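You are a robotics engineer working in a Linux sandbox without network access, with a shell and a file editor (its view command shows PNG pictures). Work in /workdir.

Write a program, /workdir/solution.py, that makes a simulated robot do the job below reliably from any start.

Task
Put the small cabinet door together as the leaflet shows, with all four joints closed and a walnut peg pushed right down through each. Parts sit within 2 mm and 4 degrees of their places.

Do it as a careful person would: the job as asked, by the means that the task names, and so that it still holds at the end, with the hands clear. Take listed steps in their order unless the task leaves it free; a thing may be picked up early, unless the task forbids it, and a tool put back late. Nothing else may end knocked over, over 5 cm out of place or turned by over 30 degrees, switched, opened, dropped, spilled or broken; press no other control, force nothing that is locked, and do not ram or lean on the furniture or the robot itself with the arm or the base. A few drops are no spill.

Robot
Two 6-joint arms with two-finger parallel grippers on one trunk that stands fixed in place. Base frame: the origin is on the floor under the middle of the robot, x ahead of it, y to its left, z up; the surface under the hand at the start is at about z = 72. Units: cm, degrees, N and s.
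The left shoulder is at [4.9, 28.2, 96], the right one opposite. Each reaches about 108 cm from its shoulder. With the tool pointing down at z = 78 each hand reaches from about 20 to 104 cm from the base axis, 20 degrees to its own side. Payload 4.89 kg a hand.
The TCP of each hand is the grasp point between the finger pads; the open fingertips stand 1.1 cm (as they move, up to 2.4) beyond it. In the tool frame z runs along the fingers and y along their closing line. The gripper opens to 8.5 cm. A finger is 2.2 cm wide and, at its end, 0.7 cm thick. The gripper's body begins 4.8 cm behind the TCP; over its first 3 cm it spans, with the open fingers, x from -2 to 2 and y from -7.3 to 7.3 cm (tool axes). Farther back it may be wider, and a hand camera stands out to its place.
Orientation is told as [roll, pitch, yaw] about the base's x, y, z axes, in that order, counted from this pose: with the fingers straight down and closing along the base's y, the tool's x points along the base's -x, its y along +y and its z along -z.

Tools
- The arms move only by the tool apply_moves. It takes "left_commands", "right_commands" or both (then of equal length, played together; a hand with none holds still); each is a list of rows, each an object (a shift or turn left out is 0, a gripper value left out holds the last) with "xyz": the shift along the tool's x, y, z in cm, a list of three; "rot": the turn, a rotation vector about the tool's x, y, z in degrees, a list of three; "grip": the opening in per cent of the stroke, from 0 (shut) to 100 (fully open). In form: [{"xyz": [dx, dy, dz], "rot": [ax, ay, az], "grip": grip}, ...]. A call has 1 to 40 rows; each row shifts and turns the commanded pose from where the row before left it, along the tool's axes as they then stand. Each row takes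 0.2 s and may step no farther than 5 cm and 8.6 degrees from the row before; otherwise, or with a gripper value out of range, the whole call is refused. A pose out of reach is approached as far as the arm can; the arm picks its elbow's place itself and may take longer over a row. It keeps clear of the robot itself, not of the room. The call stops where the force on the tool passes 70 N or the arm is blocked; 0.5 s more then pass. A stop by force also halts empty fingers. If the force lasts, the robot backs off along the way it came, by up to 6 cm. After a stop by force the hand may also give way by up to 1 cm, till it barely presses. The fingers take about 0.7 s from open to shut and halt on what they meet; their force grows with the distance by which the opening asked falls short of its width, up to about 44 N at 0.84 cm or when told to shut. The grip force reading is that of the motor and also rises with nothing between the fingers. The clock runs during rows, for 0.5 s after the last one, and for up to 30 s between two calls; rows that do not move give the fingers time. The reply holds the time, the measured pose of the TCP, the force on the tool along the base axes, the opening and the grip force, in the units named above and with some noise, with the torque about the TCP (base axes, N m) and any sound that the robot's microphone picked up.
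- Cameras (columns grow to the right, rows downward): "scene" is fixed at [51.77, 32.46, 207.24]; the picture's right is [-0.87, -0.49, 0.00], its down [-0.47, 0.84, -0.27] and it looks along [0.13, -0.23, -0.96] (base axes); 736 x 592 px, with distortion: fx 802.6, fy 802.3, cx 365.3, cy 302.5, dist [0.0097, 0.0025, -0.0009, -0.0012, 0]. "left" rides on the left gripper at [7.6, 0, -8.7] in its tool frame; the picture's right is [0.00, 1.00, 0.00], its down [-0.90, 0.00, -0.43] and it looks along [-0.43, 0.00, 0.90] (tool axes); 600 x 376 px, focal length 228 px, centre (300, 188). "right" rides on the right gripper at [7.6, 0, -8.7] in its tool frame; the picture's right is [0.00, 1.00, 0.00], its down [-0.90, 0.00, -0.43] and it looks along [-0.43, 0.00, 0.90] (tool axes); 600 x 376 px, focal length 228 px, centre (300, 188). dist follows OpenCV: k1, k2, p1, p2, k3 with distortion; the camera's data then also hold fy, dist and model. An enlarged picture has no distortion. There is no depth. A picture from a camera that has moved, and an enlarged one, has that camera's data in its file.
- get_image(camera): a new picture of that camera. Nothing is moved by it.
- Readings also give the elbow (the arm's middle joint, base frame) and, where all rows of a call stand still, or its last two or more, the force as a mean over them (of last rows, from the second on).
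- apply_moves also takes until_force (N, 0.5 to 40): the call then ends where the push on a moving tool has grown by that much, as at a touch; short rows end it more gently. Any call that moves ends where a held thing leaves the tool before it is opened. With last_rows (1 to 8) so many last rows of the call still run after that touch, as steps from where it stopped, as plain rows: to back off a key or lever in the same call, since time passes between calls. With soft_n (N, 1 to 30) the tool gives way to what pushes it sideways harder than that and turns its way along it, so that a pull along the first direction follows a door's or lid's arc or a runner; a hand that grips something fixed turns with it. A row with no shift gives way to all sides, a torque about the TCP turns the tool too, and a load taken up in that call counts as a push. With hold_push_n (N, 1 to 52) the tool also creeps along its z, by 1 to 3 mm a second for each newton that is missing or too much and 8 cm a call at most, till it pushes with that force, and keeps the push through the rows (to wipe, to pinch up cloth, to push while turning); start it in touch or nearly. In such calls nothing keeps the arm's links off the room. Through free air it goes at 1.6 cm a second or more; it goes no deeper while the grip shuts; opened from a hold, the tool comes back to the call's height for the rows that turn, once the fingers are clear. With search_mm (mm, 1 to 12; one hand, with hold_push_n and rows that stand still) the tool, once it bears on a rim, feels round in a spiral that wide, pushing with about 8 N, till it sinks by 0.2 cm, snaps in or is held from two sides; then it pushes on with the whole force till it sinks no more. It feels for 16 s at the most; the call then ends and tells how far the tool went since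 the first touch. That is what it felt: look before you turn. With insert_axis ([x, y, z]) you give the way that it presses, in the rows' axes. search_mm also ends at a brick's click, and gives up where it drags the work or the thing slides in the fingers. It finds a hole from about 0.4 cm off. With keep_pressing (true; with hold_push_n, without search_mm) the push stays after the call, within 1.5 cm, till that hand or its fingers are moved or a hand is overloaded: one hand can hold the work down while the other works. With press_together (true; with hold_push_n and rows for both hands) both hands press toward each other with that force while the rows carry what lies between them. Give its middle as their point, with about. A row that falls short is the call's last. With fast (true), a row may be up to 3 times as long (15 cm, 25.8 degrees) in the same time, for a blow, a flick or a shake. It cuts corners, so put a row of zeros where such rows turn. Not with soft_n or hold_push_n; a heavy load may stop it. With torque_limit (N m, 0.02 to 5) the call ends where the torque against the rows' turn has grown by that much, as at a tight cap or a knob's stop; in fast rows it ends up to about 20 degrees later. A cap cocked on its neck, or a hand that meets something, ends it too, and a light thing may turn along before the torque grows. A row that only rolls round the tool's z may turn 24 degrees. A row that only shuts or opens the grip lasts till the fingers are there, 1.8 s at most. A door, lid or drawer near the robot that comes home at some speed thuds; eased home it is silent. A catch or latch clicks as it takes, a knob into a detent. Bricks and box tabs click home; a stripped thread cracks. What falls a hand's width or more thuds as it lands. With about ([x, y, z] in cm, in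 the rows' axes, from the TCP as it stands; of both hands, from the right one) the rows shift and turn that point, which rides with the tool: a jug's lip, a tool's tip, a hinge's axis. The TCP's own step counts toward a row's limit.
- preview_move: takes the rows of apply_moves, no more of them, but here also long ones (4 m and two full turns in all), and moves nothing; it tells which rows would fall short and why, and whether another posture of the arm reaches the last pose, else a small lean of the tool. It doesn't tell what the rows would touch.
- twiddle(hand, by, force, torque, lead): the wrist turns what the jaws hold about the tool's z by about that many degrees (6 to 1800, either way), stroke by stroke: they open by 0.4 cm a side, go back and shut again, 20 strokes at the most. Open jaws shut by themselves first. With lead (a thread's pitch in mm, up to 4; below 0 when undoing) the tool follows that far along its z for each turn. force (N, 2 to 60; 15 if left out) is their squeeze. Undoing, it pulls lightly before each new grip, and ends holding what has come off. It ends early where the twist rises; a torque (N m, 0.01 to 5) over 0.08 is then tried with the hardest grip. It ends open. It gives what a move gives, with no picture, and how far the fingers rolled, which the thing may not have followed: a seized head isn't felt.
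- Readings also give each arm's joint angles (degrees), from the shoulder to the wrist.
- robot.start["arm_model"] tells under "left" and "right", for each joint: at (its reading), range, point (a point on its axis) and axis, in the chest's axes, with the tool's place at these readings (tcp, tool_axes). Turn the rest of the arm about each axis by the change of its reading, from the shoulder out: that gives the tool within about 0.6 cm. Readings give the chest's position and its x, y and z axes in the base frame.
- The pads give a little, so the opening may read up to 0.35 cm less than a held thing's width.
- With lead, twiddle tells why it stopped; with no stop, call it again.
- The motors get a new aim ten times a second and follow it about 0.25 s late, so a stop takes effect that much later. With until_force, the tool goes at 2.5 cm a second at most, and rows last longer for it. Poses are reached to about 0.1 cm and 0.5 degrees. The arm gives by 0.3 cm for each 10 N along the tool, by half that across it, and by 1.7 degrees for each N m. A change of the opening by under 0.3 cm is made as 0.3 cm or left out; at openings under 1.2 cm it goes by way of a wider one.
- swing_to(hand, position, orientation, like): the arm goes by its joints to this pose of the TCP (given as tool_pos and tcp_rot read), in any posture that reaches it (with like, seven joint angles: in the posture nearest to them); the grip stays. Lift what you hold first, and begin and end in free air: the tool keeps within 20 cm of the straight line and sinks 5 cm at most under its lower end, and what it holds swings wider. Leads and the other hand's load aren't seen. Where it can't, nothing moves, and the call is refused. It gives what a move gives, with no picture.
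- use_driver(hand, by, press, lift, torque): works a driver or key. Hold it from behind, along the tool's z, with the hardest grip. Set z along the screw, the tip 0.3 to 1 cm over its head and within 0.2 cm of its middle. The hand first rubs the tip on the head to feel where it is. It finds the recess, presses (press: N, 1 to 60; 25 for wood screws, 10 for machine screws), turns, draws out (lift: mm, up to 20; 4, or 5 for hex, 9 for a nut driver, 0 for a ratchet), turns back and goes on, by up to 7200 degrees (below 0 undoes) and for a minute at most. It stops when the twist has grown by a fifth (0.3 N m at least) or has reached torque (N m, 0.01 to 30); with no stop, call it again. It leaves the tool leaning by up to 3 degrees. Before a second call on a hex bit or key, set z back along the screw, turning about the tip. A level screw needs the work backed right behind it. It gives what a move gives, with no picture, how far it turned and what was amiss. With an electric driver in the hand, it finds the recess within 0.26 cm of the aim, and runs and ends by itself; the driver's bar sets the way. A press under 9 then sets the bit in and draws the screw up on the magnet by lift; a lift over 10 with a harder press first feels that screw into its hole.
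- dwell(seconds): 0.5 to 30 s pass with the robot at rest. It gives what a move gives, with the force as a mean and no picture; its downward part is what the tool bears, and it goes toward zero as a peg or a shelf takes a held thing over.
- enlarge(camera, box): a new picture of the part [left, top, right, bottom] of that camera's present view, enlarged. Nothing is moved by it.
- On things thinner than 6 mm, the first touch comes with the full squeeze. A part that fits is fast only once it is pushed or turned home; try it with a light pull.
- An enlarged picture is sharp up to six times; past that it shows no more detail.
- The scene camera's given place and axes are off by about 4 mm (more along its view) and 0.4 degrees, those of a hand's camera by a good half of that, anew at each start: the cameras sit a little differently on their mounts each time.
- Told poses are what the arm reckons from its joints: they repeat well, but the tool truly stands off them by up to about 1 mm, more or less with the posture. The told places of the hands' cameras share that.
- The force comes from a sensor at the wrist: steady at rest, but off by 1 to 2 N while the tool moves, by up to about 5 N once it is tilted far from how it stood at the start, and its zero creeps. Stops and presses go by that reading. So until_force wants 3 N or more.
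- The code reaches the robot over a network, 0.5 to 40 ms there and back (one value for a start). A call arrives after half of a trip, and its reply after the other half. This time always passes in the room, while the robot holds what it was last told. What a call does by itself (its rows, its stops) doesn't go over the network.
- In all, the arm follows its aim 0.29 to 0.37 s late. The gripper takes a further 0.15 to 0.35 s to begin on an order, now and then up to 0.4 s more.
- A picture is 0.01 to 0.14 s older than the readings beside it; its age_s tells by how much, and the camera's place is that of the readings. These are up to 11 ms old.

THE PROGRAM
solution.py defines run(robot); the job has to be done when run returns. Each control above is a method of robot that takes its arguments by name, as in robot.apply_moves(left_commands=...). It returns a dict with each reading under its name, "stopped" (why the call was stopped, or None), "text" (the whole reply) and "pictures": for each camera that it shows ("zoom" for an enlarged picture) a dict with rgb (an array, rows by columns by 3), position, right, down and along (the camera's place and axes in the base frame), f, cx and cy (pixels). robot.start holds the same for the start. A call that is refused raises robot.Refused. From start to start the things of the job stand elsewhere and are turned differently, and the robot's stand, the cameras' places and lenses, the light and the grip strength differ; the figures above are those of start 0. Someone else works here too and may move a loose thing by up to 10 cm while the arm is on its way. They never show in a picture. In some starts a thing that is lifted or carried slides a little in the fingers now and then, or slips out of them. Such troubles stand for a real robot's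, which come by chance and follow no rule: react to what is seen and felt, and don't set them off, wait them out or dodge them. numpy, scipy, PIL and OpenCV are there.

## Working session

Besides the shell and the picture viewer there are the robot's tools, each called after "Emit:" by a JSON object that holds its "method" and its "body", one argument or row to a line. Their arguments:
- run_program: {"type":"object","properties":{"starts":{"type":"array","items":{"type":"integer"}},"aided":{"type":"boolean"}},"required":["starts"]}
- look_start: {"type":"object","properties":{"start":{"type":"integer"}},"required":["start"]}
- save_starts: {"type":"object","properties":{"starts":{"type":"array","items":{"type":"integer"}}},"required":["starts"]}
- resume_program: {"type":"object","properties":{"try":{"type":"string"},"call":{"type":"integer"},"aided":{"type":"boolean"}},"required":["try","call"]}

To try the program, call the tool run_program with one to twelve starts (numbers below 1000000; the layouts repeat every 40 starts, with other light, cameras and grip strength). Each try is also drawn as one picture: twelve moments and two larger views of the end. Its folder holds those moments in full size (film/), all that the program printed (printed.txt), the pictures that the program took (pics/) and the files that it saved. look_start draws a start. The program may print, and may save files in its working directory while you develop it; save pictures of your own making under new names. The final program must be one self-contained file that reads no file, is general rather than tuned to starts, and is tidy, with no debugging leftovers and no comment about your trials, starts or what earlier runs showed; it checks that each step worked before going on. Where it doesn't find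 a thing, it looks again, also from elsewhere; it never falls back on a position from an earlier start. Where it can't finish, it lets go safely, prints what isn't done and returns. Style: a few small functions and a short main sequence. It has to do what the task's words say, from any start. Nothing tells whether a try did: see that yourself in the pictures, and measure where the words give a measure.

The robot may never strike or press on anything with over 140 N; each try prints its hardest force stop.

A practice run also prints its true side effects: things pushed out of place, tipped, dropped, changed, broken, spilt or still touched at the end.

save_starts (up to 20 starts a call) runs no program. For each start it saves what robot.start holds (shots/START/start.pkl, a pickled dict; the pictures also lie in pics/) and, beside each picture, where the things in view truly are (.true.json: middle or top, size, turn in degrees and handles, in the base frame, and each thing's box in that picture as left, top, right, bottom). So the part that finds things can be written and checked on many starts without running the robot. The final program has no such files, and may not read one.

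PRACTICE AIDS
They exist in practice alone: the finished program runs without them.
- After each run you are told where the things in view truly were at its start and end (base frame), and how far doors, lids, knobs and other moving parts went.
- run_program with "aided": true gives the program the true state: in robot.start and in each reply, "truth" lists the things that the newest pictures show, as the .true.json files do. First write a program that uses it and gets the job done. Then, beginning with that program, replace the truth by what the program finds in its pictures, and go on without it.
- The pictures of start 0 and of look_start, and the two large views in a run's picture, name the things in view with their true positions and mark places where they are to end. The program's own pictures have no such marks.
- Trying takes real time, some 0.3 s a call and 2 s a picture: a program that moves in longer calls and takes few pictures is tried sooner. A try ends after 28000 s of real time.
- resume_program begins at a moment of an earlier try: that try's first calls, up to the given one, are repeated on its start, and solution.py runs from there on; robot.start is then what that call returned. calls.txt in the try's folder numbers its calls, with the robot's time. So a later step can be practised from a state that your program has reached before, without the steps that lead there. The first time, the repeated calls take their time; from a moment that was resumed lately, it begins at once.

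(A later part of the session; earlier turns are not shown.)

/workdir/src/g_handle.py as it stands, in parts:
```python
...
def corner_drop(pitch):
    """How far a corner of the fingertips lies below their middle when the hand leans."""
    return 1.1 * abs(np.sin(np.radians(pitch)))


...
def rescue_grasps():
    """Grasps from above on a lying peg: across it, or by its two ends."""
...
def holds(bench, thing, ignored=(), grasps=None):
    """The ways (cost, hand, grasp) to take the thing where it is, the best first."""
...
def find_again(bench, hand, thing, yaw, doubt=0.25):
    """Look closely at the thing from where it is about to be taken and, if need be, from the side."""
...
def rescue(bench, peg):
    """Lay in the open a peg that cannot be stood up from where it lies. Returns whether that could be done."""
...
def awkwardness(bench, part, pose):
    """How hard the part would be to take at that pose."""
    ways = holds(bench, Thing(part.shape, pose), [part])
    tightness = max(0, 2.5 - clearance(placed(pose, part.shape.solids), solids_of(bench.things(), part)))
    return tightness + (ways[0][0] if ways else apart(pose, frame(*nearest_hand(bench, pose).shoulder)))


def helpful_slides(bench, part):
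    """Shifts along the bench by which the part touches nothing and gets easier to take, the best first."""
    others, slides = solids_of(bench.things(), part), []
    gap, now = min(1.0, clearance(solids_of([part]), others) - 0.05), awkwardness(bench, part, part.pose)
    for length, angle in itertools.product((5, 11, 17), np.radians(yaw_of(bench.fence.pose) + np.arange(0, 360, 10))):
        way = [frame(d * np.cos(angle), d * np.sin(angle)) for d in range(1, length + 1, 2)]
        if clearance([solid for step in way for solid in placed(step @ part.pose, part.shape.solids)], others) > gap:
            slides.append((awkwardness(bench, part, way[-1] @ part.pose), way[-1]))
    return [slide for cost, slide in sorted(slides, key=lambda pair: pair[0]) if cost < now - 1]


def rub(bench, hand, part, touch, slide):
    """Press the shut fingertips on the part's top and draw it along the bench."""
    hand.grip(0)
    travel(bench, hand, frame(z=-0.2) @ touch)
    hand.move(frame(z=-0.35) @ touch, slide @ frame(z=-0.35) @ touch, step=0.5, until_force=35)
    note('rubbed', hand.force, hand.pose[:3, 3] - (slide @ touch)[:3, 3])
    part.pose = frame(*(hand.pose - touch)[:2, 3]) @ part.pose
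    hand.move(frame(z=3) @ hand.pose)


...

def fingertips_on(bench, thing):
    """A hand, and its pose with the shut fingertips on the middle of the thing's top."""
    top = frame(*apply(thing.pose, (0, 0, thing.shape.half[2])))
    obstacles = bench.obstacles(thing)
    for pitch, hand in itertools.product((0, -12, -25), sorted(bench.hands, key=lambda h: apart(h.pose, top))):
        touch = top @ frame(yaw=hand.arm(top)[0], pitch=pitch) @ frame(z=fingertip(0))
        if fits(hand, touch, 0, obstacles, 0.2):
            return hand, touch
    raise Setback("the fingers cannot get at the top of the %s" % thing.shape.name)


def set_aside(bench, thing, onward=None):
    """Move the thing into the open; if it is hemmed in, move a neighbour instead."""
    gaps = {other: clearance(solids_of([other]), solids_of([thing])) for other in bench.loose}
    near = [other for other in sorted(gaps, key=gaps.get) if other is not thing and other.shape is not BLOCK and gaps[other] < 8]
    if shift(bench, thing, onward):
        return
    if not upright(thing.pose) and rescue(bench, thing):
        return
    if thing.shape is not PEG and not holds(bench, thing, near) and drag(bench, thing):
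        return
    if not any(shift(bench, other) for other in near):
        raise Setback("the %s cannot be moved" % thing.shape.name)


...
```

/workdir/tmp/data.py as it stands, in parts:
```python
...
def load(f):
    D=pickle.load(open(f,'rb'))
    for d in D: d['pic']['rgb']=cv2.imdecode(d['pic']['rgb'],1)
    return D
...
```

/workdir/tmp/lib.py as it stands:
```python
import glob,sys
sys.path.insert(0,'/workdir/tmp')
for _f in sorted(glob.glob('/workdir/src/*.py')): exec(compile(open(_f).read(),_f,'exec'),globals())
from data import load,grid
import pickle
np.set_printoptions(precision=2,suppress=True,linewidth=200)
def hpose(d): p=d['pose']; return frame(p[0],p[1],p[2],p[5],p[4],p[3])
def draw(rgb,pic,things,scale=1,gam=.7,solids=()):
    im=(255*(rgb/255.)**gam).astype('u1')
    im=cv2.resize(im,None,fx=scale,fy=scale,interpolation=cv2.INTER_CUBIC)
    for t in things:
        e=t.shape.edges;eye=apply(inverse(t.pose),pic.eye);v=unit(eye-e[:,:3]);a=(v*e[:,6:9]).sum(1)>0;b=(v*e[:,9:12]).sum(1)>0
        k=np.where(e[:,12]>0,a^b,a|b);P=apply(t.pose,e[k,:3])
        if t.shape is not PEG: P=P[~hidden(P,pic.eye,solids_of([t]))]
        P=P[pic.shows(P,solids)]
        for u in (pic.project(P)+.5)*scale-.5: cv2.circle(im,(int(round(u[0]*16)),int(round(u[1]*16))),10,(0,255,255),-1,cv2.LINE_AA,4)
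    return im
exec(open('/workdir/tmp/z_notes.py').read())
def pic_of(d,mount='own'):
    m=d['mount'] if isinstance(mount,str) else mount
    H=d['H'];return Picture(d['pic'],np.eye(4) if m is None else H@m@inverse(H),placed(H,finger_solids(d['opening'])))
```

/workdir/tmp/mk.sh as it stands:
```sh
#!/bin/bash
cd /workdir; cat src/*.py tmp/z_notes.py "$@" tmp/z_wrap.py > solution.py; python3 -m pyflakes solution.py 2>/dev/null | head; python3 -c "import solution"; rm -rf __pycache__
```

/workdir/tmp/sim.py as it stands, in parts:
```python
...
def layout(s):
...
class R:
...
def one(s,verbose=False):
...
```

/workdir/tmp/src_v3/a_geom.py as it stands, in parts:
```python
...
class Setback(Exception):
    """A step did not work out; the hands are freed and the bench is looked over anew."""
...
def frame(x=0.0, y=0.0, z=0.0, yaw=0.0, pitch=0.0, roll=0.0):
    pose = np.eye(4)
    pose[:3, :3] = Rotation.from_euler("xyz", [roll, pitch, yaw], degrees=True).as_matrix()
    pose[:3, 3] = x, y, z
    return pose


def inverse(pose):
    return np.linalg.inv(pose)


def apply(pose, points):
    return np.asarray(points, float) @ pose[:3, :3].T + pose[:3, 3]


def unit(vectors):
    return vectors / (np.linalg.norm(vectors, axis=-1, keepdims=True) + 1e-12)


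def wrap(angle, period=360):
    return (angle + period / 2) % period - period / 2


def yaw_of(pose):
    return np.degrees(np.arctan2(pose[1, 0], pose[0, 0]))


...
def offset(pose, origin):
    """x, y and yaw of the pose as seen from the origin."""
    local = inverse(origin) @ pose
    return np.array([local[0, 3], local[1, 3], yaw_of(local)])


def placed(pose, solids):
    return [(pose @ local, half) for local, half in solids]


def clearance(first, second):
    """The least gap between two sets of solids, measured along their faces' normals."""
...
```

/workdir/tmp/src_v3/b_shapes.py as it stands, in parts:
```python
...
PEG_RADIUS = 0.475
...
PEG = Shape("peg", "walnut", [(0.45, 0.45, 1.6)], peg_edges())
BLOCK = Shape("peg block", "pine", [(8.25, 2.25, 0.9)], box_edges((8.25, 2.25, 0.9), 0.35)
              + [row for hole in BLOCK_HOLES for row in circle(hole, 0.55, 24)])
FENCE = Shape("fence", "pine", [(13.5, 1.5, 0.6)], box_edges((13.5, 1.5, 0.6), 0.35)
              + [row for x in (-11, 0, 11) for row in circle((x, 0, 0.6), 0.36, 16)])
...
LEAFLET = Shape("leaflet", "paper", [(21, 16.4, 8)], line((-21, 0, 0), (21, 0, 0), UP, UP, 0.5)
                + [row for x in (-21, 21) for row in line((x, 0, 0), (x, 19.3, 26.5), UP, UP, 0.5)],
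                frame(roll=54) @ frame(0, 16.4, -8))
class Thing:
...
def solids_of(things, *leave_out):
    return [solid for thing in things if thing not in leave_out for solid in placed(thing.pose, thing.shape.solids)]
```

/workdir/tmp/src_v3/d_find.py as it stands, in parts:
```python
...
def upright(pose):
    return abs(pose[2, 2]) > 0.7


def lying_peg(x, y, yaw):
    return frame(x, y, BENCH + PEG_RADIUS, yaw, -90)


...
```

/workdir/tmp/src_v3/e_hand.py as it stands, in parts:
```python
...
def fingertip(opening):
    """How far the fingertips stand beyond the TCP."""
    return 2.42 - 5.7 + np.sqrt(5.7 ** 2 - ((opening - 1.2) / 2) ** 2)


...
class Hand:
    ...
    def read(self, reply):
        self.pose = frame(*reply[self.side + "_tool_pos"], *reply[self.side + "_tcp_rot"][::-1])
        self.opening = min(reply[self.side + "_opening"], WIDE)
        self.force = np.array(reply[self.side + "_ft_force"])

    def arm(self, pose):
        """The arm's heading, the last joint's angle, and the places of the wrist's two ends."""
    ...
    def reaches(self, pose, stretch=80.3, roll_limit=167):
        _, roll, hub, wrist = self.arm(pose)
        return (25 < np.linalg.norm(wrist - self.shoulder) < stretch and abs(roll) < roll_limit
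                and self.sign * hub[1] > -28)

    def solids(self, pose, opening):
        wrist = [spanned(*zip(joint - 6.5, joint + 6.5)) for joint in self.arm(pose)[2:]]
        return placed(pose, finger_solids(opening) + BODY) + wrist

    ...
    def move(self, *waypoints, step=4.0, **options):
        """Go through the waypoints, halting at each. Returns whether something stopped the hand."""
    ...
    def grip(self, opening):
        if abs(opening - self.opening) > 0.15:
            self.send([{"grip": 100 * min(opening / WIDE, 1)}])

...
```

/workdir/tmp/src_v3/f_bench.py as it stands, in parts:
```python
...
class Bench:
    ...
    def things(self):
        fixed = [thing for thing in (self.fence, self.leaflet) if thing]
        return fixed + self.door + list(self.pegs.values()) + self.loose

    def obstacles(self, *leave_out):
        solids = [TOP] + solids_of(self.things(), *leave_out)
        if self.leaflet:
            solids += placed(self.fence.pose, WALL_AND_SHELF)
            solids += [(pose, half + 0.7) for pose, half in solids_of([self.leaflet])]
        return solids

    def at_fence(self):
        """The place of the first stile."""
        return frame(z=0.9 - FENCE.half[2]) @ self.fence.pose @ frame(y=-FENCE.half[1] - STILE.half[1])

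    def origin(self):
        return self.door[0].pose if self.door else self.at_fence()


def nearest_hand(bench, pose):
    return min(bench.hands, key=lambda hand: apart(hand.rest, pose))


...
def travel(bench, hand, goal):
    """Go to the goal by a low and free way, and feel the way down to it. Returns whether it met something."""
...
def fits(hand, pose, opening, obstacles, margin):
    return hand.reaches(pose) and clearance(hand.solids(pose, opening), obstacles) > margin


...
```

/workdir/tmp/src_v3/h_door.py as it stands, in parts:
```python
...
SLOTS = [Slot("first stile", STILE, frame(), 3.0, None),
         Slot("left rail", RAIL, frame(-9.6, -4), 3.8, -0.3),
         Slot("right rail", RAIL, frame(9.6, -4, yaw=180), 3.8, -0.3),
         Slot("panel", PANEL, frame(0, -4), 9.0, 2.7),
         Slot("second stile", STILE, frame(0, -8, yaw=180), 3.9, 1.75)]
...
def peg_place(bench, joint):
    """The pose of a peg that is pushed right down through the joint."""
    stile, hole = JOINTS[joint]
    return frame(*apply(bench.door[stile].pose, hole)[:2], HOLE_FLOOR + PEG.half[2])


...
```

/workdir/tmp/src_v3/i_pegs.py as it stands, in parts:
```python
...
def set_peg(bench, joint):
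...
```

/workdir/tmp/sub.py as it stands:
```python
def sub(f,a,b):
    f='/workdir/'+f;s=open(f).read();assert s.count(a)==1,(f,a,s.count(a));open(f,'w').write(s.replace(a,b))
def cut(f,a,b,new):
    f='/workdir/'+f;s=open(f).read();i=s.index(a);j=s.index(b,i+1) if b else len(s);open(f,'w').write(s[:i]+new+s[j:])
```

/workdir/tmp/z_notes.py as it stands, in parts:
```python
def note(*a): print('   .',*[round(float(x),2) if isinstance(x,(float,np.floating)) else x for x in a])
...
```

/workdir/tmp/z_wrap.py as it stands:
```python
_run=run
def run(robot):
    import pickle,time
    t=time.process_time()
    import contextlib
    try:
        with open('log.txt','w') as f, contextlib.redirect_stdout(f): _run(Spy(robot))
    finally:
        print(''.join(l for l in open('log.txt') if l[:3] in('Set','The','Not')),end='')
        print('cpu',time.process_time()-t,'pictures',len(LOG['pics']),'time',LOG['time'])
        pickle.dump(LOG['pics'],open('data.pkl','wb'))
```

```bash
cd /workdir; cat tmp/lg.sh; grep -n "PEG\|Setback\|FETCH\|way\|STOP\|TEXT" runs/026_start12/log.txt | tail -60 | cut -c1-220
```

```text
#!/bin/bash
grep -v -E '^   \. (there|fence|leaflet|stile|rail|panel|peg|view) ' /workdir/runs/$1/log.txt | grep -v -E '^      (stile|rail|panel|peg)' | cut -c1-170
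118:   . FETCH peg left cost 0.0 [77.82 12.95] -> [66.89 24.91]
123:   . way peg 78 4 6.0 14.0 25.27
126:   . FETCH stile left cost 0.0 [64.38 17.4 ] -> [81.77 10.09]
131:   . way stile 76 3 6.0 8.0 19.68
137:      STOP left stopped in row 36 (left hand): the force on the tool changed by as muc [81.84  9.95 73.57] [-0.5  0.7 -0.5]
148:   . FETCH rail left cost 0.0 [78.96 29.11] -> [85.11 20.28]
153:Setback: the fingers missed the rail
236:   . FETCH rail left cost 0.0 [84.38 36.47] -> [85.11 20.28]
241:   . way rail 76 3 4.0 6.0 16.85
242:      STOP left stopped in row 8 (left hand): the force on the tool passed its limit a [84.34 27.73 76.05] [-1.7 -0.1  2.9]
243:Setback: the hand was stopped on its way
244:   . way rail 76 3 4.0 6.0 8.78
245:      STOP left stopped in row 3 (left hand): the held thing left the tool; the comman [84.32 36.59 82.67] [ 0.  -0.3 -0.7]
246:      TEXT ['stopped in row 3 (left hand): the held thing left the tool; the commanded pose is now the measured one']
293:   . FETCH rail left cost 0.0 [84.27 36.82] -> [85.11 20.27]
298:   . way rail 76 3 4.0 6.0 19.24
299:      STOP left stopped in row 17 (left hand): the held thing left the tool; the comma [87.38 26.67 76.24] [ 1.  -0.4  0.7]
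300:      TEXT ['stopped in row 17 (left hand): the held thing left the tool; the commanded pose is now the measured one']
301:Setback: the rail slipped out of the fingers
348:   . FETCH rail left cost 0.0 [86.79 28.15] -> [85.09 20.29]
353:   . way rail 76 2 0.0 0.0 8.05
356:      STOP left stopped in row 9 (left hand): the force on the tool changed by as much [85.28 20.15 75.14] [ 0.4 -0.3  0.6]
365:      STOP left stopped in row 24 (left hand): the force on the tool changed by as muc [87.82 17.69 74.66] [-1.5  0.5  0.9]
378:   . FETCH rail left cost 1.35 [69.58 28.55] -> [71.5   6.64]
383:   . way rail 80 3 10.0 20.0 30.33
386:      STOP left stopped in row 9 (left hand): the force on the tool changed by as much [72.12  6.13 74.94] [ 0.4 -0.1  0.1]
406:   . FETCH panel left cost 3.12 [102.12  23.06] -> [74.53 17.03]
411:   . way panel 78 4 0.0 22.0 34.38
438:   . FETCH stile left cost 0.0 [44.56 -8.05] -> [75.3  16.29]
443:   . way stile 76 2 2.0 2.0 39.27
461:      STOP left stopped in row 28 (left hand): the force on the tool changed by as muc [76.16 15.63 73.54] [-0.9  0.5  0. ]
474:   . PEG 0 893.2
475:   . FETCH peg left cost 2.0 [83.92 -5.68] -> [90.24 14.99]
480:   . way peg 78 3 8.0 14.0 26.88
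486:      STOP left stopped in row 27 (left hand): the force on the tool changed by as muc [90.25 14.97 77.92] [ 0.3 -0.5  2.2]
488:   . PEG 1 931.7
489:   . FETCH peg right cost 0.0 [74.83 -5.87] -> [76.7   1.38]
494:   . way peg 78 3 6.0 10.0 10.54
495:      STOP right stopped in row 7 (right hand): the held thing left the tool; the comma [73.59 -2.22 79.5 ] [-0.3  0.2  0.7]
496:      TEXT ['stopped in row 7 (right hand): the held thing left the tool; the commanded pose is now the measured one']
497:Setback: the peg slipped out of the fingers
554:   . PEG 1 1052.6
555:Setback: the peg cannot be moved
612:   . PEG 1 1160.6
613:Setback: the peg cannot be moved
670:   . PEG 1 1270.9
671:Setback: the peg cannot be moved
706:   . PEG 1 1328.4
707:Setback: the peg cannot be moved
764:   . PEG 1 1432.1
765:Setback: the peg cannot be moved
822:   . PEG 1 1541.0
823:Setback: the peg cannot be moved
880:   . PEG 1 1650.7
881:Setback: the peg cannot be moved
```

```bash
cd /workdir; sed -n 497,556p runs/026_start12/log.txt | grep -v "^   \. \(there\|stile\|rail\|panel\|peg\) " | cut -c1-220; sed -n 1,60p tmp/sim.py | cut -c1-240; grep -n "" runs/026_start12/calls.txt | sed -n '1,3p;$p' | cut -c1-200
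```

```text
Setback: the peg slipped out of the fingers
   . track stile 0.94 [-0.03 -0.03 -0.02]
   . track rail 0.94 [-0.01 -0.    0.02]
   . track rail 0.92 [ 0.01  0.02 -0.21]
   . track panel 0.83 [0.06 0.01 0.2 ]
   . track stile 0.67 [-0.03 -0.02  0.01]
   DOOR [ 0.13 -0.12  0.05] [-0.01  0.04  0.02] [-0.01 -0.02 -0.21] [ 0.06 -0.08  0.2 ] [ 0.03 -0.03  0.01]
   . fence 0.85 0.76
   . leaflet 0.41 0.52
SURVEY fence [86.18  5.69] -134.89 leaflet [ 5.62 14.65 -3.95]
      peg block [ 62.26 -10.03  72.9 ] 45 [ 0.06 -0.13  0.    0.05]
      peg [73.45 -0.67 72.47] 135 [ 0.05 -0.07 -0.03 -0.  ]
      peg [ 69.49 -14.    73.6 ] 0 [-0.01 -0.1   0.   -0.  ]
   . fence 0.83 0.74
   . leaflet 0.43 0.56
SURVEY fence [86.18  5.69] -134.93 leaflet [ 5.73 14.66 -3.82]
      peg block [ 62.24 -10.01  72.9 ] 45 [ 0.04 -0.11  0.    0.05]
      peg [73.45 -0.67 72.47] 135 [ 0.05 -0.07 -0.03 -0.  ]
      peg [ 69.51 -14.    73.6 ] 0 [ 0.01 -0.1   0.   -0.  ]
      peg [66.87 24.94 73.6 ] 0 [-0.03 -0.06  0.   -0.  ]
   . PEG 1 1052.6
Setback: the peg cannot be moved
   . track stile 0.86 [-0.01  0.03  0.02]
exec(open('/workdir/tmp/lib.py').read())
import time,io,traceback
LAY=pickle.load(open('tmp/layouts.pkl','rb'))
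SH={'door stile':STILE,'door rail':RAIL,'raised panel':PANEL,'walnut peg':PEG,'peg block':BLOCK}
def layout(s):
    f,l,T=LAY[s%30];r=np.random.default_rng(s)
    th=[Thing(SH[o['name']],frame(*o['centre'],o['yaw'])) for o in T if o['name'] in SH]
    fence,leaf=Thing(FENCE,f),Thing(LEAFLET,l)
    if s>=30:   # scatter further
        for t in r.permutation(th):
            if t.shape is BLOCK or t.pose[2,3]>74: continue
            for k in range(50):
                d=r.uniform(0,10);a=r.uniform(0,7)
                p=frame(t.pose[0,3]+d*np.cos(a),t.pose[1,3]+d*np.sin(a),t.pose[2,3],r.uniform(-180,180))
                c=apply(inverse(f)@p,CORNERS*t.shape.half)
                if clearance(placed(p,t.shape.solids),solids_of(th+[fence,leaf],t))>1.5 and c[:,1].min()>-33 and np.hypot(*p[:2,3])<max(100,np.hypot(*t.pose[:2,3])) and (inverse(l)@p)[1,3]<max(-6,(inverse(l)@t.pose)[1,3]):
                    t.pose=p;break
    return fence,leaf,th
class R:
    class Refused(Exception):pass
    def __init__(s,n): s.start=pickle.load(open(f'shots/{n%30}/start.pkl','rb'))
def send(self,rows,**o):
    W['calls']+=1
    for r in rows:
        if 'grip' in r:
            self.opening=r['grip']*WIDE/100
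            if r['grip']==0 and W.get('w'): self.opening=W.pop('w')
        else:
            m=np.eye(4);m[:3,3]=TOOL_AXES*r['xyz'];m[:3,:3]=Rotation.from_rotvec(TOOL_AXES*r['rot'],degrees=True).as_matrix()
            self.pose=self.pose@m
            if not self.reaches(self.pose,81.4,175): W['far']+=1
    return False
Hand.send=send
class P: n=0
def picture(self,points=None): W['pics']+=1;return P()
Hand.picture=picture
_take=take
def take(bench,hand,thing,grasp): W['w']=grasp.width;W['takes']+=1;_take(bench,hand,thing,grasp)
def see_load(h,p):pass
def track(bench,t,p,d):
    if t.shape is RAIL and (t in bench.door or True) and bench.door:
        x,y,yaw=offset(t.pose,bench.origin())
        if abs(abs(x)-9.6)<.1 and -4<y<-3.6: t.pose=bench.origin()@frame(x,-4,0,yaw)
    if t.shape is PANEL and t in bench.door: t.pose=place_of(bench,SLOTS[3])
    return True
def find_fence(p): return W['fence']
def find_leaflet(p,f): return W['leaf']
def find_part(shape,p,known,a):
    c=[t for t in W['things'] if t not in known and (t.shape is shape or shape is PANEL and t.shape is BLOCK)]
    return c[0] if c else None
def find_peg(p,known,a): return find_part(PEG,p,known,a)
def mount_correction(*a): return np.eye(4)
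def groove_darkness(rail,p,s):
    t=min((t for t in W['things'] if t.shape is RAIL),key=lambda t:apart(t.pose,rail))
    return .4 if abs(offset(rail,t.pose)[2])<90 else -.08
def aim_peg(bench,hand,joint,goal): return goal@inverse(hand.load.pose)
_pp=press_peg
def press_peg(bench,joint):
    try:_pp(bench,joint)
    except Setback as e:
1:1 2.4 s apply_moves
2:2 2.4 s enlarge
3:3 4.9 s apply_moves
774:774 1674.8 s apply_moves
```

```bash
cd /workdir; cat > tmp/t35.py <<'E'
exec(open('/workdir/tmp/sim.py').read().split("if __name__")[0])
b=Bench(R(12));b.fence=Thing(FENCE,frame(86.18,5.69,72.6,-134.9));b.leaflet=Thing(LEAFLET,frame(z=-.6)@b.fence.pose@frame(5.7,14.65,0,-3.9))
for h in b.hands: h.pose=h.rest;h.mount=np.eye(4)
o=b.at_fence()@frame(.13,-.12)
b.door=[Thing(sl.shape,o@sl.pose) for sl in SLOTS]
b.pegs[0]=Thing(PEG,peg_place(b,0))
peg=Thing(PEG,lying_peg(73.45,-.67,0))
import re
print(re.findall(r'.*',open('runs/026_start12/printed.txt').read())[-6:])
for yaw in (45,135):
    peg.pose=lying_peg(73.45,-.67,yaw)
    print(yaw,yaw_of(peg.pose),offset(peg.pose@frame(pitch=90),o))
    b.loose=[Thing(BLOCK,frame(62.24,-10.01,72.9,45)),peg]
    obst=b.obstacles(peg)
    pose=frame(z=.2)@peg.pose
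    res=[]
    for g in rescue_grasps():
        for h in b.hands:
            if h.reaches(pose@g.pose): res.append((clearance(h.solids(pose@g.pose,g.opening),obst),h.side,g.cost,g.width))
    print(sorted(res)[-5:])
E
python3 tmp/t35.py; grep -n "walnut" runs/026_start12/*.txt | tail -4 | cut -c1-300
```

```text
['', 'Not done: pegging joint 2, pegging joint 3, pegging joint 4', '', 'cpu 256.14910233899997 pictures 270 time 1674.8', '', '']
45 45.0 [ 13.36  -1.21 179.9 ]
[(np.float64(0.49553407645236835), 'right', 3.9333333333333336, 0.95), (np.float64(0.4960710219729645), 'left', 1.6, 0.95), (np.float64(0.4960710219729645), 'left', 1.6, 0.95), (np.float64(0.4960710219729645), 'right', 1.6, 0.95), (np.float64(0.4960710219729645), 'right', 1.6, 0.95)]
135 141.34019174590992 [ 13.36  -1.21 -90.1 ]
[(np.float64(0.3081971326309443), 'left', 3.6, 3.2), (np.float64(0.30819713263094783), 'left', 3.6, 3.2), (np.float64(0.30819713263094783), 'right', 3.6, 3.2), (np.float64(0.38009074425687484), 'left', 6.933333333333334, 3.2), (np.float64(0.38009074425687484), 'right', 6.933333333333334, 3.2)]
```

```bash
cd /workdir; sed -i 's/for yaw in (45,135):/for yaw in (88,):/' tmp/t35.py; python3 tmp/t35.py; python3 - <<'E'
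import pickle
d=pickle.load(open('/workdir/runs/026_start12/data.pkl','rb'))
print([o for o in d[-1]['truth'] or [] if 'walnut' in o['name']][:4])
for p in d[::-1]:
    T=[o for o in p['truth'] or [] if 'walnut' in o['name'] and o['centre'][2]<73]
    if T: print(T);break
E
```

```text
['', 'Not done: pegging joint 2, pegging joint 3, pegging joint 4', '', 'cpu 256.14910233899997 pictures 270 time 1674.8', '', '']
88 71.56505117707799 [  13.36   -1.21 -137.1 ]
[(np.float64(0.05478682946677749), 'left', 1.9, 0.95), (np.float64(0.05478682946677749), 'right', 1.9, 0.95), (np.float64(0.05478682946677749), 'right', 1.9, 0.95), (np.float64(0.17603912785183962), 'left', 6.933333333333334, 3.2), (np.float64(0.17603912785183962), 'right', 6.933333333333334, 3.2)]
[{'name': 'walnut peg', 'centre': [66.9, 25.0, 73.6], 'size': [1.0, 1.0, 3.2], 'yaw': -109.0, 'tilt': 0, 'foot_top_z': [72.0, 75.2]}, {'name': 'walnut peg', 'centre': [90.3, 15.0, 73.9], 'size': [1.0, 1.0, 3.2], 'yaw': 102.0, 'tilt': 0, 'foot_top_z': [72.3, 75.5]}, {'name': 'walnut peg', 'centre': [73.4, -0.6, 72.5], 'size': [1.0, 1.0, 3.2], 'yaw': -2.0, 'tilt': 90, 'foot_top_z': [71.8, 73.1]}, {'name': 'walnut peg', 'centre': [69.5, -13.9, 73.6], 'size': [1.0, 1.0, 3.2], 'yaw': -162.0, 'tilt': 0, 'foot_top_z': [72.0, 75.2]}]
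[{'name': 'walnut peg', 'centre': [73.4, -0.6, 72.5], 'size': [1.0, 1.0, 3.2], 'yaw': -2.0, 'tilt': 90, 'foot_top_z': [71.8, 73.1]}]
```

```bash
cd /workdir; cp -r src tmp/src_v4; cat > tmp/e.py <<'E'
from sub import *
cut('src/g_handle.py','def rub(','def fingertips_on','''def part_strokes(bench, part):
    """The strokes (hand, touch, slide) that draw a far part nearer, best by its middle."""
    hand = nearest_hand(bench, part.pose)
    heading, top = hand.arm(part.pose)[0], max((half for _, half in part.shape.solids), key=lambda half: half[2])
    near_end = part.pose[:2, :2] @ np.clip(apply(inverse(part.pose), hand.shoulder), -top, top)[:2]
    for slide, share, pitch in itertools.product(helpful_slides(bench, part), (0, 0.25, 0.5, 0.8), (-15, -25, -33, -40, -47)):
        yield hand, frame(*share * near_end - 0.7 * unit(slide[:2, 3]), top[2], heading, pitch) @ frame(1.1), slide


def peg_strokes(bench, peg):
    """The strokes that draw a lying peg out of a corner, as nearly along its length as may be."""
    length = frame(yaw=yaw_of(peg.pose @ frame(pitch=90)))
    for turn in sorted(range(0, 360, 10), key=lambda turn: abs(wrap(turn, 180))):
        slide = frame(*apply(length @ frame(yaw=turn), (4, 0, 0)))
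        if slides_freely(bench, peg, slide):
            for side, along, yaw, hand in itertools.product((0, -0.5, 0.5, -0.8, 0.8), (0, -0.6, 0.6), (90, -90), bench.hands):
                yield hand, length @ frame(along, side, PEG_RADIUS, yaw), slide


def rub(bench, hand, thing, touch, slide):
    """Press the shut fingertips on the thing's top and draw it along the bench."""
    hand.grip(0)
    travel(bench, hand, frame(z=-0.2) @ touch)
    if hand.pose[2, 3] > touch[2, 3] + 0.4:
        raise Setback("the fingers met something above the %s" % thing.shape.name)
    hand.move(frame(z=-0.35) @ touch, slide @ frame(z=-0.35) @ touch, step=0.5, until_force=35)
    note('rubbed', hand.force, hand.pose[:3, 3] - (slide @ touch)[:3, 3])
    thing.pose = frame(*(hand.pose - touch)[:2, 3]) @ thing.pose
    hand.move(frame(z=3) @ hand.pose)


def drag(bench, thing, strokes, margin):
    """Draw a thing that cannot be taken by the first stroke that there is room for. Returns whether there was one."""
    obstacles = bench.obstacles(thing)
    for hand, tips, slide in strokes:
        touch = tips @ frame(z=fingertip(0))
        start = frame(*thing.pose[:3, 3]) @ touch
        if all(fits(hand, pose, 0, obstacles, margin) for pose in (start, slide @ start)):
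            note('DRAG', thing.shape.name, hand.side, tips[:2, 3], thing.pose[:2, 3], slide[:2, 3])
            find_again(bench, hand, thing, yaw_of(touch))
            rub(bench, hand, thing, frame(*thing.pose[:3, 3]) @ touch, slide)
            find_again(bench, hand, thing, yaw_of(touch), 0.7)
            return True
    return False


''')
cut('src/g_handle.py','def helpful_slides','def part_strokes','''def slides_freely(bench, thing, slide):
    others = solids_of(bench.things(), thing)
    way = [frame(*share * slide[:2, 3]) @ thing.pose for share in np.linspace(0.1, 1, 10)]
    return (clearance([solid for pose in way for solid in placed(pose, thing.shape.solids)], others)
            > min(1.0, clearance(solids_of([thing]), others) - 0.05))


def helpful_slides(bench, part):
    """Shifts along the bench by which the part touches nothing and gets easier to take, the best first."""
    slides = [frame(length * np.cos(angle), length * np.sin(angle))
              for length in (5, 11, 17) for angle in np.radians(yaw_of(bench.fence.pose) + np.arange(0, 360, 10))]
    costs = [(awkwardness(bench, part, slide @ part.pose), slide) for slide in slides if slides_freely(bench, part, slide)]
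    now = awkwardness(bench, part, part.pose)
    return [slide for cost, slide in sorted(costs, key=lambda pair: pair[0]) if cost < now - 1]


''')
sub('src/g_handle.py','''    if not upright(thing.pose) and rescue(bench, thing):
        return
    if thing.shape is not PEG and not holds(bench, thing, near) and drag(bench, thing):
''','''    if not upright(thing.pose) and (rescue(bench, thing) or drag(bench, thing, peg_strokes(bench, thing), 0.1)):
        return
    if thing.shape is not PEG and not holds(bench, thing, near) and drag(bench, thing, part_strokes(bench, thing), 0.4):
''')
E
cd tmp; python3 e.py; cd ..; tmp/mk.sh; cat > tmp/t36.py <<'E'
exec(open('/workdir/tmp/sim.py').read().split("if __name__")[0])
# lying pegs in the corners
def trial(s,k):
    global W
    f,l,th=layout(s);W=dict(fence=f,leaf=l,things=th,calls=0,pics=0,far=0,takes=0)
    b=Bench(R(s));b.fence,b.leaflet=f,l
    for h in b.hands: h.pose=h.rest;h.mount=np.eye(4)
    b.door=[Thing(sl.shape,b.at_fence()@sl.pose) for sl in SLOTS]
    b.loose=[t for t in th if t.shape is BLOCK]
    r=np.random.default_rng(s*100+k)
    for j in range(r.integers(4)): b.pegs[j]=Thing(PEG,peg_place(b,j))
    j=len(b.pegs)
    while 1:
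        x,y,yaw=r.uniform(11.9,13.5)*r.choice([-1,1]),r.uniform(-1,1.3),r.uniform(0,180)
        p=b.origin()@frame(x,y,0,yaw);p=lying_peg(*p[:2,3],yaw_of(p))
        if 0<clearance(placed(p,PEG.solids),solids_of(b.things()))<.2:break
    peg=Thing(PEG,p);b.loose.append(peg);W['things']=[peg]
    o=io.StringIO();t=time.time()
    with contextlib.redirect_stdout(o):
        try: set_peg(b,j);res='ok'
        except Setback as e: res=str(e)
    print(s,k,np.array([x,y,yaw,p[2,3]]),res,W['takes'],W['far'],round(time.time()-t,1),[l.split()[3:6] if 'FETCH' in l else l for l in o.getvalue().split('\n') if 'FETCH' in l or 'DRAG' in l],flush=True)
for s in range(*map(int,sys.argv[1:])):
    for k in range(2): trial(s,k)
E
export OMP_NUM_THREADS=1; (python3 tmp/t36.py 0 30 2 > tmp/o1.txt & python3 tmp/t36.py 1 30 2 > tmp/o2.txt; wait); cat tmp/o1.txt tmp/o2.txt | cut -c1-230
```

```text
0 0 [ 12.47  -0.26 106.97  72.47] ok 3 0 3.1 ['   . DRAG peg left [-0.77 -0.16] [75.31 -8.7 ] [-3.52  1.9 ]', ['right', 'cost', '1.8'], ['right', 'cost', '0.0'], ['left', 'cost', '0.0']]
0 1 [-13.18  -0.81 153.94  72.47] the peg cannot be moved 0 0 0.1 []
2 0 [-13.29   0.71 131.38  72.47] ok 2 0 2.1 ['   . DRAG peg left [-0.53  0.6 ] [79.68 13.13] [3.01 2.63]', ['left', 'cost', '0.0'], ['left', 'cost', '0.0']]
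2 1 [12.93 -0.52 47.78 72.47] ok 3 0 2.9 ['   . DRAG peg right [ 0.1  -0.77] [ 78.33 -13.09] [ 2.95 -2.7 ]', ['right', 'cost', '1.0'], ['right', 'cost', '0.0'], ['right', 'cost', '0.0']]
4 0 [13.05 -0.76 44.55 72.47] ok 2 0 2.3 ['   . DRAG peg right [ 0.42 -0.43] [ 78.05 -12.99] [ 2.81 -2.85]', ['right', 'cost', '1.17'], ['right', 'cost', '0.0']]
4 1 [-13.36   0.91 150.4   72.47] ok 2 0 1.9 ['   . DRAG peg left [-0.7  0.4] [79.73 13.42] [1.98 3.48]', ['left', 'cost', '0.0'], ['left', 'cost', '0.0']]
6 0 [13.1  -0.12 44.71 72.47] ok 3 0 2.6 ['   . DRAG peg right [ 0.42 -0.42] [ 88.25 -13.57] [ 2.83 -2.83]', ['right', 'cost', '0.9'], ['right', 'cost', '0.0'], ['right', 'cost', '0.0']]
6 1 [-13.31   0.35 162.22  72.47] ok 2 0 1.9 ['   . DRAG peg left [0. 0.] [88.62 12.84] [1.21 3.81]', ['left', 'cost', '0.0'], ['left', 'cost', '4.17']]
8 0 [12.65 -0.82 64.84 72.47] ok 3 0 2.9 ['   . DRAG peg left [ 0.33 -0.71] [77.6   7.11] [ 3.27 -2.3 ]', ['right', 'cost', '1.0'], ['left', 'cost', '0.0'], ['left', 'cost', '0.0']]
8 1 [-12.38  -0.43  76.63  72.47] ok 3 0 2.6 ['   . DRAG peg left [-0.47  0.63] [77.99 32.14] [-3.89  0.92]', ['left', 'cost', '1.8'], ['left', 'cost', '0.0'], ['left', 'cost', '0.0']]
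10 0 [13.24 -0.58 33.08 72.47] ok 2 0 2.5 ['   . DRAG peg right [ 0.33 -0.5 ] [ 83.25 -18.17] [ 2.18 -3.36]', ['right', 'cost', '0.0'], ['right', 'cost', '2.0']]
10 1 [-13.46  -0.1   67.97  72.47] ok 3 0 2.6 [['left', 'cost', '4.93'], ['left', 'cost', '0.0'], ['left', 'cost', '0.0']]
12 0 [13.1   0.76 35.46 72.47] ok 2 0 2.0 ['   . DRAG peg left [-0.79  0.13] [75.18 -1.83] [-0.67 -3.94]', ['right', 'cost', '0.0'], ['left', 'cost', '0.0']]
12 1 [13.41  0.8  45.36 72.47] ok 3 0 2.8 [['right', 'cost', '4.6'], ['right', 'cost', '0.0'], ['left', 'cost', '0.0']]
14 0 [13.2   0.48 15.27 72.47] ok 2 0 2.0 ['   . DRAG peg right [-0.48 -0.13] [85.27 -9.66] [ 1.05 -3.86]', ['right', 'cost', '0.0'], ['left', 'cost', '0.0']]
14 1 [-12.87  -0.05  76.84  72.47] ok 3 0 2.7 ['   . DRAG peg left [-0.58  0.14] [84.73 16.41] [-3.89  0.91]', ['left', 'cost', '1.0'], ['left', 'cost', '0.0'], ['left', 'cost', '0.0']]
16 0 [-13.2    0.29 139.6   72.47] ok 2 0 2.1 ['   . DRAG peg left [-0.38  0.33] [78.75 23.45] [2.6  3.04]', ['left', 'cost', '0.0'], ['left', 'cost', '0.0']]
16 1 [13.27  0.89 17.   72.47] ok 2 0 1.9 ['   . DRAG peg left [-0.48 -0.14] [79.25 -3.02] [ 1.15 -3.83]', ['right', 'cost', '0.0'], ['right', 'cost', '0.0']]
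18 0 [-12.69  -0.05  84.73  72.47] ok 3 0 2.4 ['   . DRAG peg left [0.38 0.32] [92.54 17.08] [-2.59  3.05]', ['left', 'cost', '1.8'], ['left', 'cost', '0.0'], ['left', 'cost', '0.0']]
18 1 [13.2  -0.42  9.91 72.47] ok 2 0 2.4 ['   . DRAG peg left [0. 0.] [74.18 -1.16] [-2.26 -3.3 ]', ['left', 'cost', '0.0'], ['left', 'cost', '0.0']]
20 0 [13.21  0.41 38.79 72.47] ok 2 0 2.4 ['   . DRAG peg right [-0.39 -0.31] [78.85 -8.16] [ 2.51 -3.11]', ['right', 'cost', '0.0'], ['left', 'cost', '0.0']]
20 1 [ 13.25  -0.07 153.57  72.47] ok 3 0 2.8 [['right', 'cost', '0.9'], ['right', 'cost', '0.0'], ['left', 'cost', '0.0']]
22 0 [-13.24  -0.96 155.    72.47] the peg cannot be moved 0 0 0.1 []
22 1 [12.31 -0.02 91.67 72.47] ok 3 0 2.9 ['   . DRAG peg left [-0.34 -0.36] [82.73 -7.35] [-2.91  2.74]', ['right', 'cost', '2.6'], ['right', 'cost', '0.0'], ['left', 'cost', '2.0']]
24 0 [12.45 -0.09 83.58 72.47] ok 3 0 2.8 ['   . DRAG peg right [-0.06 -0.5 ] [82.97 -7.49] [-3.99 -0.24]', ['right', 'cost', '2.6'], ['right', 'cost', '0.0'], ['right', 'cost', '0.0']]
24 1 [13.5   0.86 52.08 72.47] ok 3 0 2.7 [['right', 'cost', '5.93'], ['right', 'cost', '0.0'], ['right', 'cost', '0.0']]
26 0 [-12.98  -0.15  49.91  72.47] ok 3 0 2.6 [['left', 'cost', '4.93'], ['left', 'cost', '0.0'], ['left', 'cost', '2.0']]
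26 1 [-13.18  -0.42 154.25  72.47] ok 2 0 2.1 ['   . DRAG peg left [0.26 0.54] [88.01 23.28] [1.73 3.61]', ['left', 'cost', '0.0'], ['left', 'cost', '0.0']]
28 0 [-13.23  -0.01 153.82  72.47] ok 2 0 1.6 ['   . DRAG peg left [0.27 0.54] [84.51  7.79] [1.78 3.58]', ['left', 'cost', '0.0'], ['left', 'cost', '0.0']]
28 1 [ 13.16  -0.33 143.96  72.47] ok 3 0 2.4 [['right', 'cost', '1.6'], ['right', 'cost', '0.0'], ['right', 'cost', '0.0']]
1 0 [ 13.46   0.82 163.86  72.47] ok 3 0 2.8 [['right', 'cost', '1.6'], ['right', 'cost', '0.0'], ['left', 'cost', '0.0']]
1 1 [-12.82  -0.1   63.84  72.47] ok 2 0 2.0 ['   . DRAG peg left [0.22 0.45] [83.55 17.79] [-3.58  1.79]', ['left', 'cost', '0.0'], ['left', 'cost', '2.0']]
3 0 [ 13.11   0.1  125.1   72.47] ok 3 0 2.6 [['right', 'cost', '4.93'], ['right', 'cost', '0.0'], ['right', 'cost', '2.0']]
3 1 [-13.32  -0.77   7.43  72.47] ok 2 0 1.9 [['left', 'cost', '0.0'], ['left', 'cost', '0.0']]
5 0 [12.09 -0.2  92.88 72.47] ok 3 0 3.0 ['   . DRAG peg left [ 0.04 -0.8 ] [ 78.05 -11.83] [-4.   -0.18]', ['right', 'cost', '2.6'], ['right', 'cost', '0.0'], ['right', 'cost', '0.0']]
5 1 [ 12.92  -0.04 100.68  72.47] ok 3 0 3.2 ['   . DRAG peg left [-0.59 -0.11] [ 78.2  -12.66] [-3.93 -0.72]', ['right', 'cost', '1.0'], ['right', 'cost', '0.0'], ['right', 'cost', '0.0']]
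7 0 [-13.32  -0.11   3.87  72.47] ok 3 0 2.5 [['left', 'cost', '1.6'], ['left', 'cost', '0.0'], ['left', 'cost', '0.0']]
7 1 [ 13.08  -0.71 139.76  72.47] ok 3 0 2.1 [['right', 'cost', '1.6'], ['right', 'cost', '0.0'], ['left', 'cost', '0.0']]
9 0 [-13.2    0.4  166.37  72.47] ok 2 0 1.9 ['   . DRAG peg left [-0.49  0.12] [88.65  7.72] [0.94 3.89]', ['left', 'cost', '0.0'], ['left', 'cost', '2.0']]
9 1 [-13.18   0.05  20.78  72.47] ok 3 0 2.8 [['left', 'cost', '1.6'], ['left', 'cost', '0.0'], ['left', 'cost', '2.0']]
11 0 [13.01 -0.98 52.81 72.47] ok 3 0 2.8 ['   . DRAG peg right [ 0.48 -0.36] [ 82.64 -17.21] [ 3.19 -2.41]', ['right', 'cost', '1.0'], ['right', 'cost', '0.0'], ['right', 'cost', '0.0']]
11 1 [ 13.05  -0.86 132.48  72.47] ok 3 0 2.6 [['right', 'cost', '2.6'], ['right', 'cost', '0.0'], ['right', 'cost', '2.0']]
13 0 [ 13.28   0.18 146.34  72.47] ok 3 0 2.7 [['right', 'cost', '1.6'], ['right', 'cost', '0.0'], ['right', 'cost', '0.0']]
13 1 [-13.27  -0.57   5.24  72.47] ok 3 0 2.4 [['left', 'cost', '1.6'], ['left', 'cost', '0.0'], ['left', 'cost', '0.0']]
15 0 [13.23  0.16 20.11 72.47] ok 2 0 2.0 ['   . DRAG peg right [ 0.21 -0.56] [82.54 -7.46] [ 1.39 -3.75]', ['right', 'cost', '0.0'], ['left', 'cost', '0.0']]
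15 1 [-13.12  -0.14  38.69  72.47] ok 3 0 2.5 [['left', 'cost', '1.6'], ['left', 'cost', '0.0'], ['left', 'cost', '0.0']]
17 0 [-13.5    1.07 162.12  72.47] the peg cannot be moved 0 0 0.1 []
17 1 [-13.17  -0.15  11.5   72.47] the peg cannot be moved 0 0 0.1 []
19 0 [-13.12  -0.03  74.17  72.47] ok 3 0 2.5 ['   . DRAG peg left [0. 0.] [78.76 17.62] [-3.85  1.09]', ['left', 'cost', '1.0'], ['left', 'cost', '0.0'], ['left', 'cost', '0.0']]
19 1 [-12.65  -0.98 114.39  72.47] ok 3 0 2.9 ['   . DRAG peg left [0.34 0.7 ] [77.81 17.15] [3.3  2.26]', ['left', 'cost', '1.0'], ['left', 'cost', '0.0'], ['left', 'cost', '0.0']]
21 0 [-12.26   0.03  91.67  72.47] ok 3 0 2.7 ['   . DRAG peg left [-0.03  0.8 ] [83.8  12.24] [-4.   -0.13]', ['left', 'cost', '2.6'], ['left', 'cost', '0.0'], ['left', 'cost', '0.0']]
21 1 [ 13.17  -0.   103.08  72.47] ok 3 0 2.6 ['   . DRAG peg right [0. 0.] [ 83.84 -13.19] [-3.89 -0.92]', ['right', 'cost', '1.0'], ['right', 'cost', '0.0'], ['right', 'cost', '0.0']]
23 0 [13.22 -0.82 19.23 72.47] ok 2 0 2.0 ['   . DRAG peg right [ 0.2  -0.57] [88.03 -8.3 ] [ 1.33 -3.77]', ['right', 'cost', '0.0'], ['right', 'cost', '2.0']]
23 1 [ 13.25  -0.   167.71  72.47] ok 3 0 1.8 [['right', 'cost', '1.6'], ['right', 'cost', '0.0'], ['right', 'cost', '2.0']]
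25 0 [-13.35   0.03 100.52  72.47] ok 3 0 2.4 [['left', 'cost', '3.6'], ['left', 'cost', '0.0'], ['left', 'cost', '0.0']]
25 1 [-12.78  -0.07  88.08  72.47] ok 3 0 2.8 ['   . DRAG peg left [0. 0.] [82.77 12.14] [-4.    0.14]', ['left', 'cost', '1.0'], ['left', 'cost', '0.0'], ['left', 'cost', '0.0']]
27 0 [13.15  0.36 43.66 72.47] ok 3 0 2.1 ['   . DRAG peg right [-0.36 -0.35] [84.52 -8.27] [ 2.82 -2.84]', ['right', 'cost', '0.9'], ['right', 'cost', '0.0'], ['left', 'cost', '0.0']]
27 1 [-13.29  -0.26  26.19  72.47] ok 3 0 2.5 [['left', 'cost', '0.9'], ['left', 'cost', '0.0'], ['left', 'cost', '0.0']]
29 0 [ 13.12  -0.33 146.08  72.47] ok 3 0 2.4 [['right', 'cost', '1.6'], ['right', 'cost', '0.0'], ['right', 'cost', '0.0']]
29 1 [12.69 -0.25 66.66 72.47] ok 3 0 2.7 ['   . DRAG peg right [ 0.35 -0.7 ] [ 82.85 -11.94] [-3.97 -0.47]', ['right', 'cost', '2.8'], ['right', 'cost', '0.0'], ['right', 'cost', '0.0']]
```

```bash
cd /workdir; cat > tmp/t37.py <<'E'
exec(open('/workdir/tmp/sim.py').read().split("if __name__")[0])
for s,x,y,yaw in ((0,-13.18,-.81,153.94),(22,-13.24,-.96,155),(17,-13.5,1.07,162.1),(17,-13.17,-.15,11.5)):
    f,l,th=layout(s);W=dict(fence=f,leaf=l,things=th,calls=0,pics=0,far=0,takes=0)
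    b=Bench(R(s));b.fence,b.leaflet=f,l
    b.door=[Thing(sl.shape,b.at_fence()@sl.pose) for sl in SLOTS]
    p=b.origin()@frame(x,y,0,yaw);p=lying_peg(*p[:2,3],yaw_of(p));peg=Thing(PEG,p);b.loose=[peg]
    print(s,p[:2,3],yaw_of(f.pose),offset(l.pose,f.pose),yaw_of(p@frame(pitch=90)))
    ob=b.obstacles(peg);S=list(peg_strokes(b,peg));print(len(S))
    res=[]
    for h,t,sl in S[:600]:
        st=frame(*p[:3,3])@t@frame(z=fingertip(0))
        res.append((h.reaches(st),h.reaches(sl@st),round(clearance(h.solids(st,0),ob),2),round(clearance(h.solids(sl@st,0),ob),2),h.side,round(h.arm(st)[1])))
    print(sorted(res,key=lambda r:(r[0],r[1],min(r[2:4])))[-3:], max(res,key=lambda r:min(r[2:4])))
E
python3 tmp/t37.py
```

```text
0 [93.15  9.75] -135.26141129719517 [ 6.   13.52 -0.3 ] 18.67858870280483
900
[(np.False_, np.False_, np.float64(0.83), np.float64(1.15), 'right', 85), (np.False_, np.False_, np.float64(0.83), np.float64(1.15), 'left', -60), (np.False_, np.False_, np.float64(0.83), np.float64(1.15), 'right', -95)] (np.False_, np.False_, np.float64(0.83), np.float64(1.15), 'left', 120)
22 [100.12  11.4 ] -134.94392679333035 [-12.23  11.84   1.71] 20.05607320666968
900
[(np.False_, np.False_, np.float64(0.89), np.float64(1.15), 'right', 87), (np.False_, np.False_, np.float64(0.89), np.float64(1.15), 'left', -60), (np.False_, np.False_, np.float64(0.89), np.float64(1.15), 'right', -93)] (np.False_, np.False_, np.float64(0.89), np.float64(1.15), 'left', 120)
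17 [101.5   16.71] -135.5783168712713 [-12.21   8.55  -1.97] 26.521683128728704
720
[(np.False_, np.False_, np.float64(0.3), np.float64(1.15), 'right', 91), (np.False_, np.False_, np.float64(0.3), np.float64(1.15), 'left', -57), (np.False_, np.False_, np.float64(0.3), np.float64(1.15), 'right', -89)] (np.False_, np.False_, np.float64(0.3), np.float64(1.15), 'left', 123)
17 [100.41  17.35] -135.5783168712713 [-12.21   8.55  -1.97] -124.0783168712713
720
[(np.False_, np.False_, np.float64(0.61), np.float64(1.15), 'right', -59), (np.False_, np.False_, np.float64(0.61), np.float64(1.15), 'left', 152), (np.False_, np.False_, np.float64(0.61), np.float64(1.15), 'right', 121)] (np.False_, np.False_, np.float64(0.61), np.float64(1.15), 'left', -28)
```

```bash
cd /workdir; cat > tmp/e.py <<'E'
from sub import *
cut('src/g_handle.py','def peg_strokes','def rub(','''def peg_strokes(bench, peg):
    """The strokes that draw a lying peg out of a corner, as nearly along its length as may be."""
    hand, axis = nearest_hand(bench, peg.pose), yaw_of(peg.pose @ frame(pitch=90))
    heading, turns = hand.arm(peg.pose)[0], sorted(range(0, 360, 10), key=lambda turn: abs(wrap(turn, 180)))
    slides = [frame(*apply(frame(yaw=axis + turn), (4, 0, 0))) for turn in turns]
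    slides = [slide for slide in slides if slides_freely(bench, peg, slide)]
    for pitch, slide, side, along, yaw in itertools.product((0, -14, -26), slides, (0, -0.5, 0.5, -0.8, 0.8), (0, -0.6, 0.6), (90, -90)):
        spot = apply(frame(yaw=axis), (along, side, PEG_RADIUS + corner_drop(pitch) / 2))
        yield hand, frame(*spot, heading, pitch) @ frame(yaw=axis + yaw - heading), slide


''')
E
cd tmp; python3 e.py; cd ..; tmp/mk.sh; export OMP_NUM_THREADS=1; (python3 tmp/t36.py 0 30 2 > tmp/o1.txt & python3 tmp/t36.py 1 30 2 > tmp/o2.txt; wait); cat tmp/o1.txt tmp/o2.txt | grep -v " ok " | cut -c1-230; cat tmp/o1.txt tmp/o2.txt | grep -c " ok "; grep -n "" runs/026_start12/calls.txt | awk '$2>935 && $2<965' | cut -c1-200
```

```text
17 1 [-13.17  -0.15  11.5   72.47] the peg cannot be moved 0 0 0.2 []
59
420:420 936.5 s apply_moves
421:421 940.8 s apply_moves
422:422 940.8 s enlarge
423:423 942.4 s apply_moves
424:424 944.2 s apply_moves
425:425 947.7 s apply_moves
426:426 948.9 s apply_moves
427:427 950.5 s apply_moves
428:428 952.8 s apply_moves
429:429 954.0 s apply_moves
430:430 955.2 s apply_moves
431:431 959.4 s apply_moves
432:432 963.8 s apply_moves
```

```bash
cd /workdir; python3 - <<'E'
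import pickle,numpy as np
d=pickle.load(open('runs/026_start12/data.pkl','rb'))
M={p['side']:p['mount'] for p in d}
open('tmp/x12.py','w').write('MOUNTS=%r\n'%[M['left'].tolist(),M['right'].tolist()]+'''
_init=Bench.__init__
def init(b,robot):
    _init(b,robot)
    for h,m in zip(b.hands,MOUNTS): h.mount=np.array(m)
    b.fence=Thing(FENCE,frame(86.18,5.69,72.6,-134.9));b.leaflet=Thing(LEAFLET,frame(z=-.6)@b.fence.pose@frame(5.7,14.65,0,-3.9))
    o=b.at_fence()@frame(.13,-.12)
    b.door=[Thing(sl.shape,o@sl.pose) for sl in SLOTS]
    b.pegs[0]=Thing(PEG,peg_place(b,0));b.pressed={0}
Bench.__init__=init
''')
print([(round(p['time'],1),p['side']) for p in d if 930<p['time']<965])
E
tmp/mk.sh tmp/x12.py
```

```text
[(940.8, 'right')]
```

Emit:
{"method": "resume_program", "body": {
  "try": "026_start12",
  "call": 429,
  "aided": true
}}

```text
start 12: the program ran to its end; ended at 1297 s after 159 calls; force stops 1, the hardest at 72 N; side effects: none; picture: runs/027_start12/film.png
truly, at the start (base frame, cm): door stile middle [64.4, 17.5, 72.9], turned -174.0 degrees; door rail middle [84.3, 36.5, 72.9], turned 85.0 degrees; door rail middle [78.9, 29.1, 72.9], turned -134.0 degrees; raised panel middle [102.1, 23.0, 72.9], turned -49.0 degrees; door stile middle [44.5, -7.9, 72.9], turned 66.0 degrees; walnut peg middle [77.8, 13.1, 73.6], turned -110.0 degrees; walnut peg middle [83.9, -5.6, 73.6], turned 72.0 degrees; walnut peg middle [74.8, -5.8, 73.6], turned -39.0 degrees; walnut peg middle [69.5, -13.9, 73.6], turned -162.0 degrees; peg block middle [62.2, -9.9, 72.9], turned -135.0 degrees
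truly, at the end (base frame, cm): door stile middle [83.8, 8.0, 72.9], turned -135.0 degrees; door rail middle [87.7, 17.6, 72.9], turned -135.0 degrees; door rail middle [74.2, 4.0, 72.9], turned 45.0 degrees; raised panel middle [80.9, 10.7, 72.9], turned 45.0 degrees; door stile middle [78.1, 13.6, 72.9], turned 45.0 degrees; walnut peg middle [71.6, 6.5, 73.9], turned -138.0 degrees; walnut peg middle [90.3, 15.0, 73.9], turned 102.0 degrees; walnut peg middle [76.7, 1.5, 73.9], turned 106.0 degrees; walnut peg middle [85.2, 20.1, 73.9], turned -134.0 degrees; peg block middle [62.2, -9.9, 72.9], turned -135.0 degrees
The door is together and pegged.
cpu 30.550053372 pictures 36 time 1296.8
```

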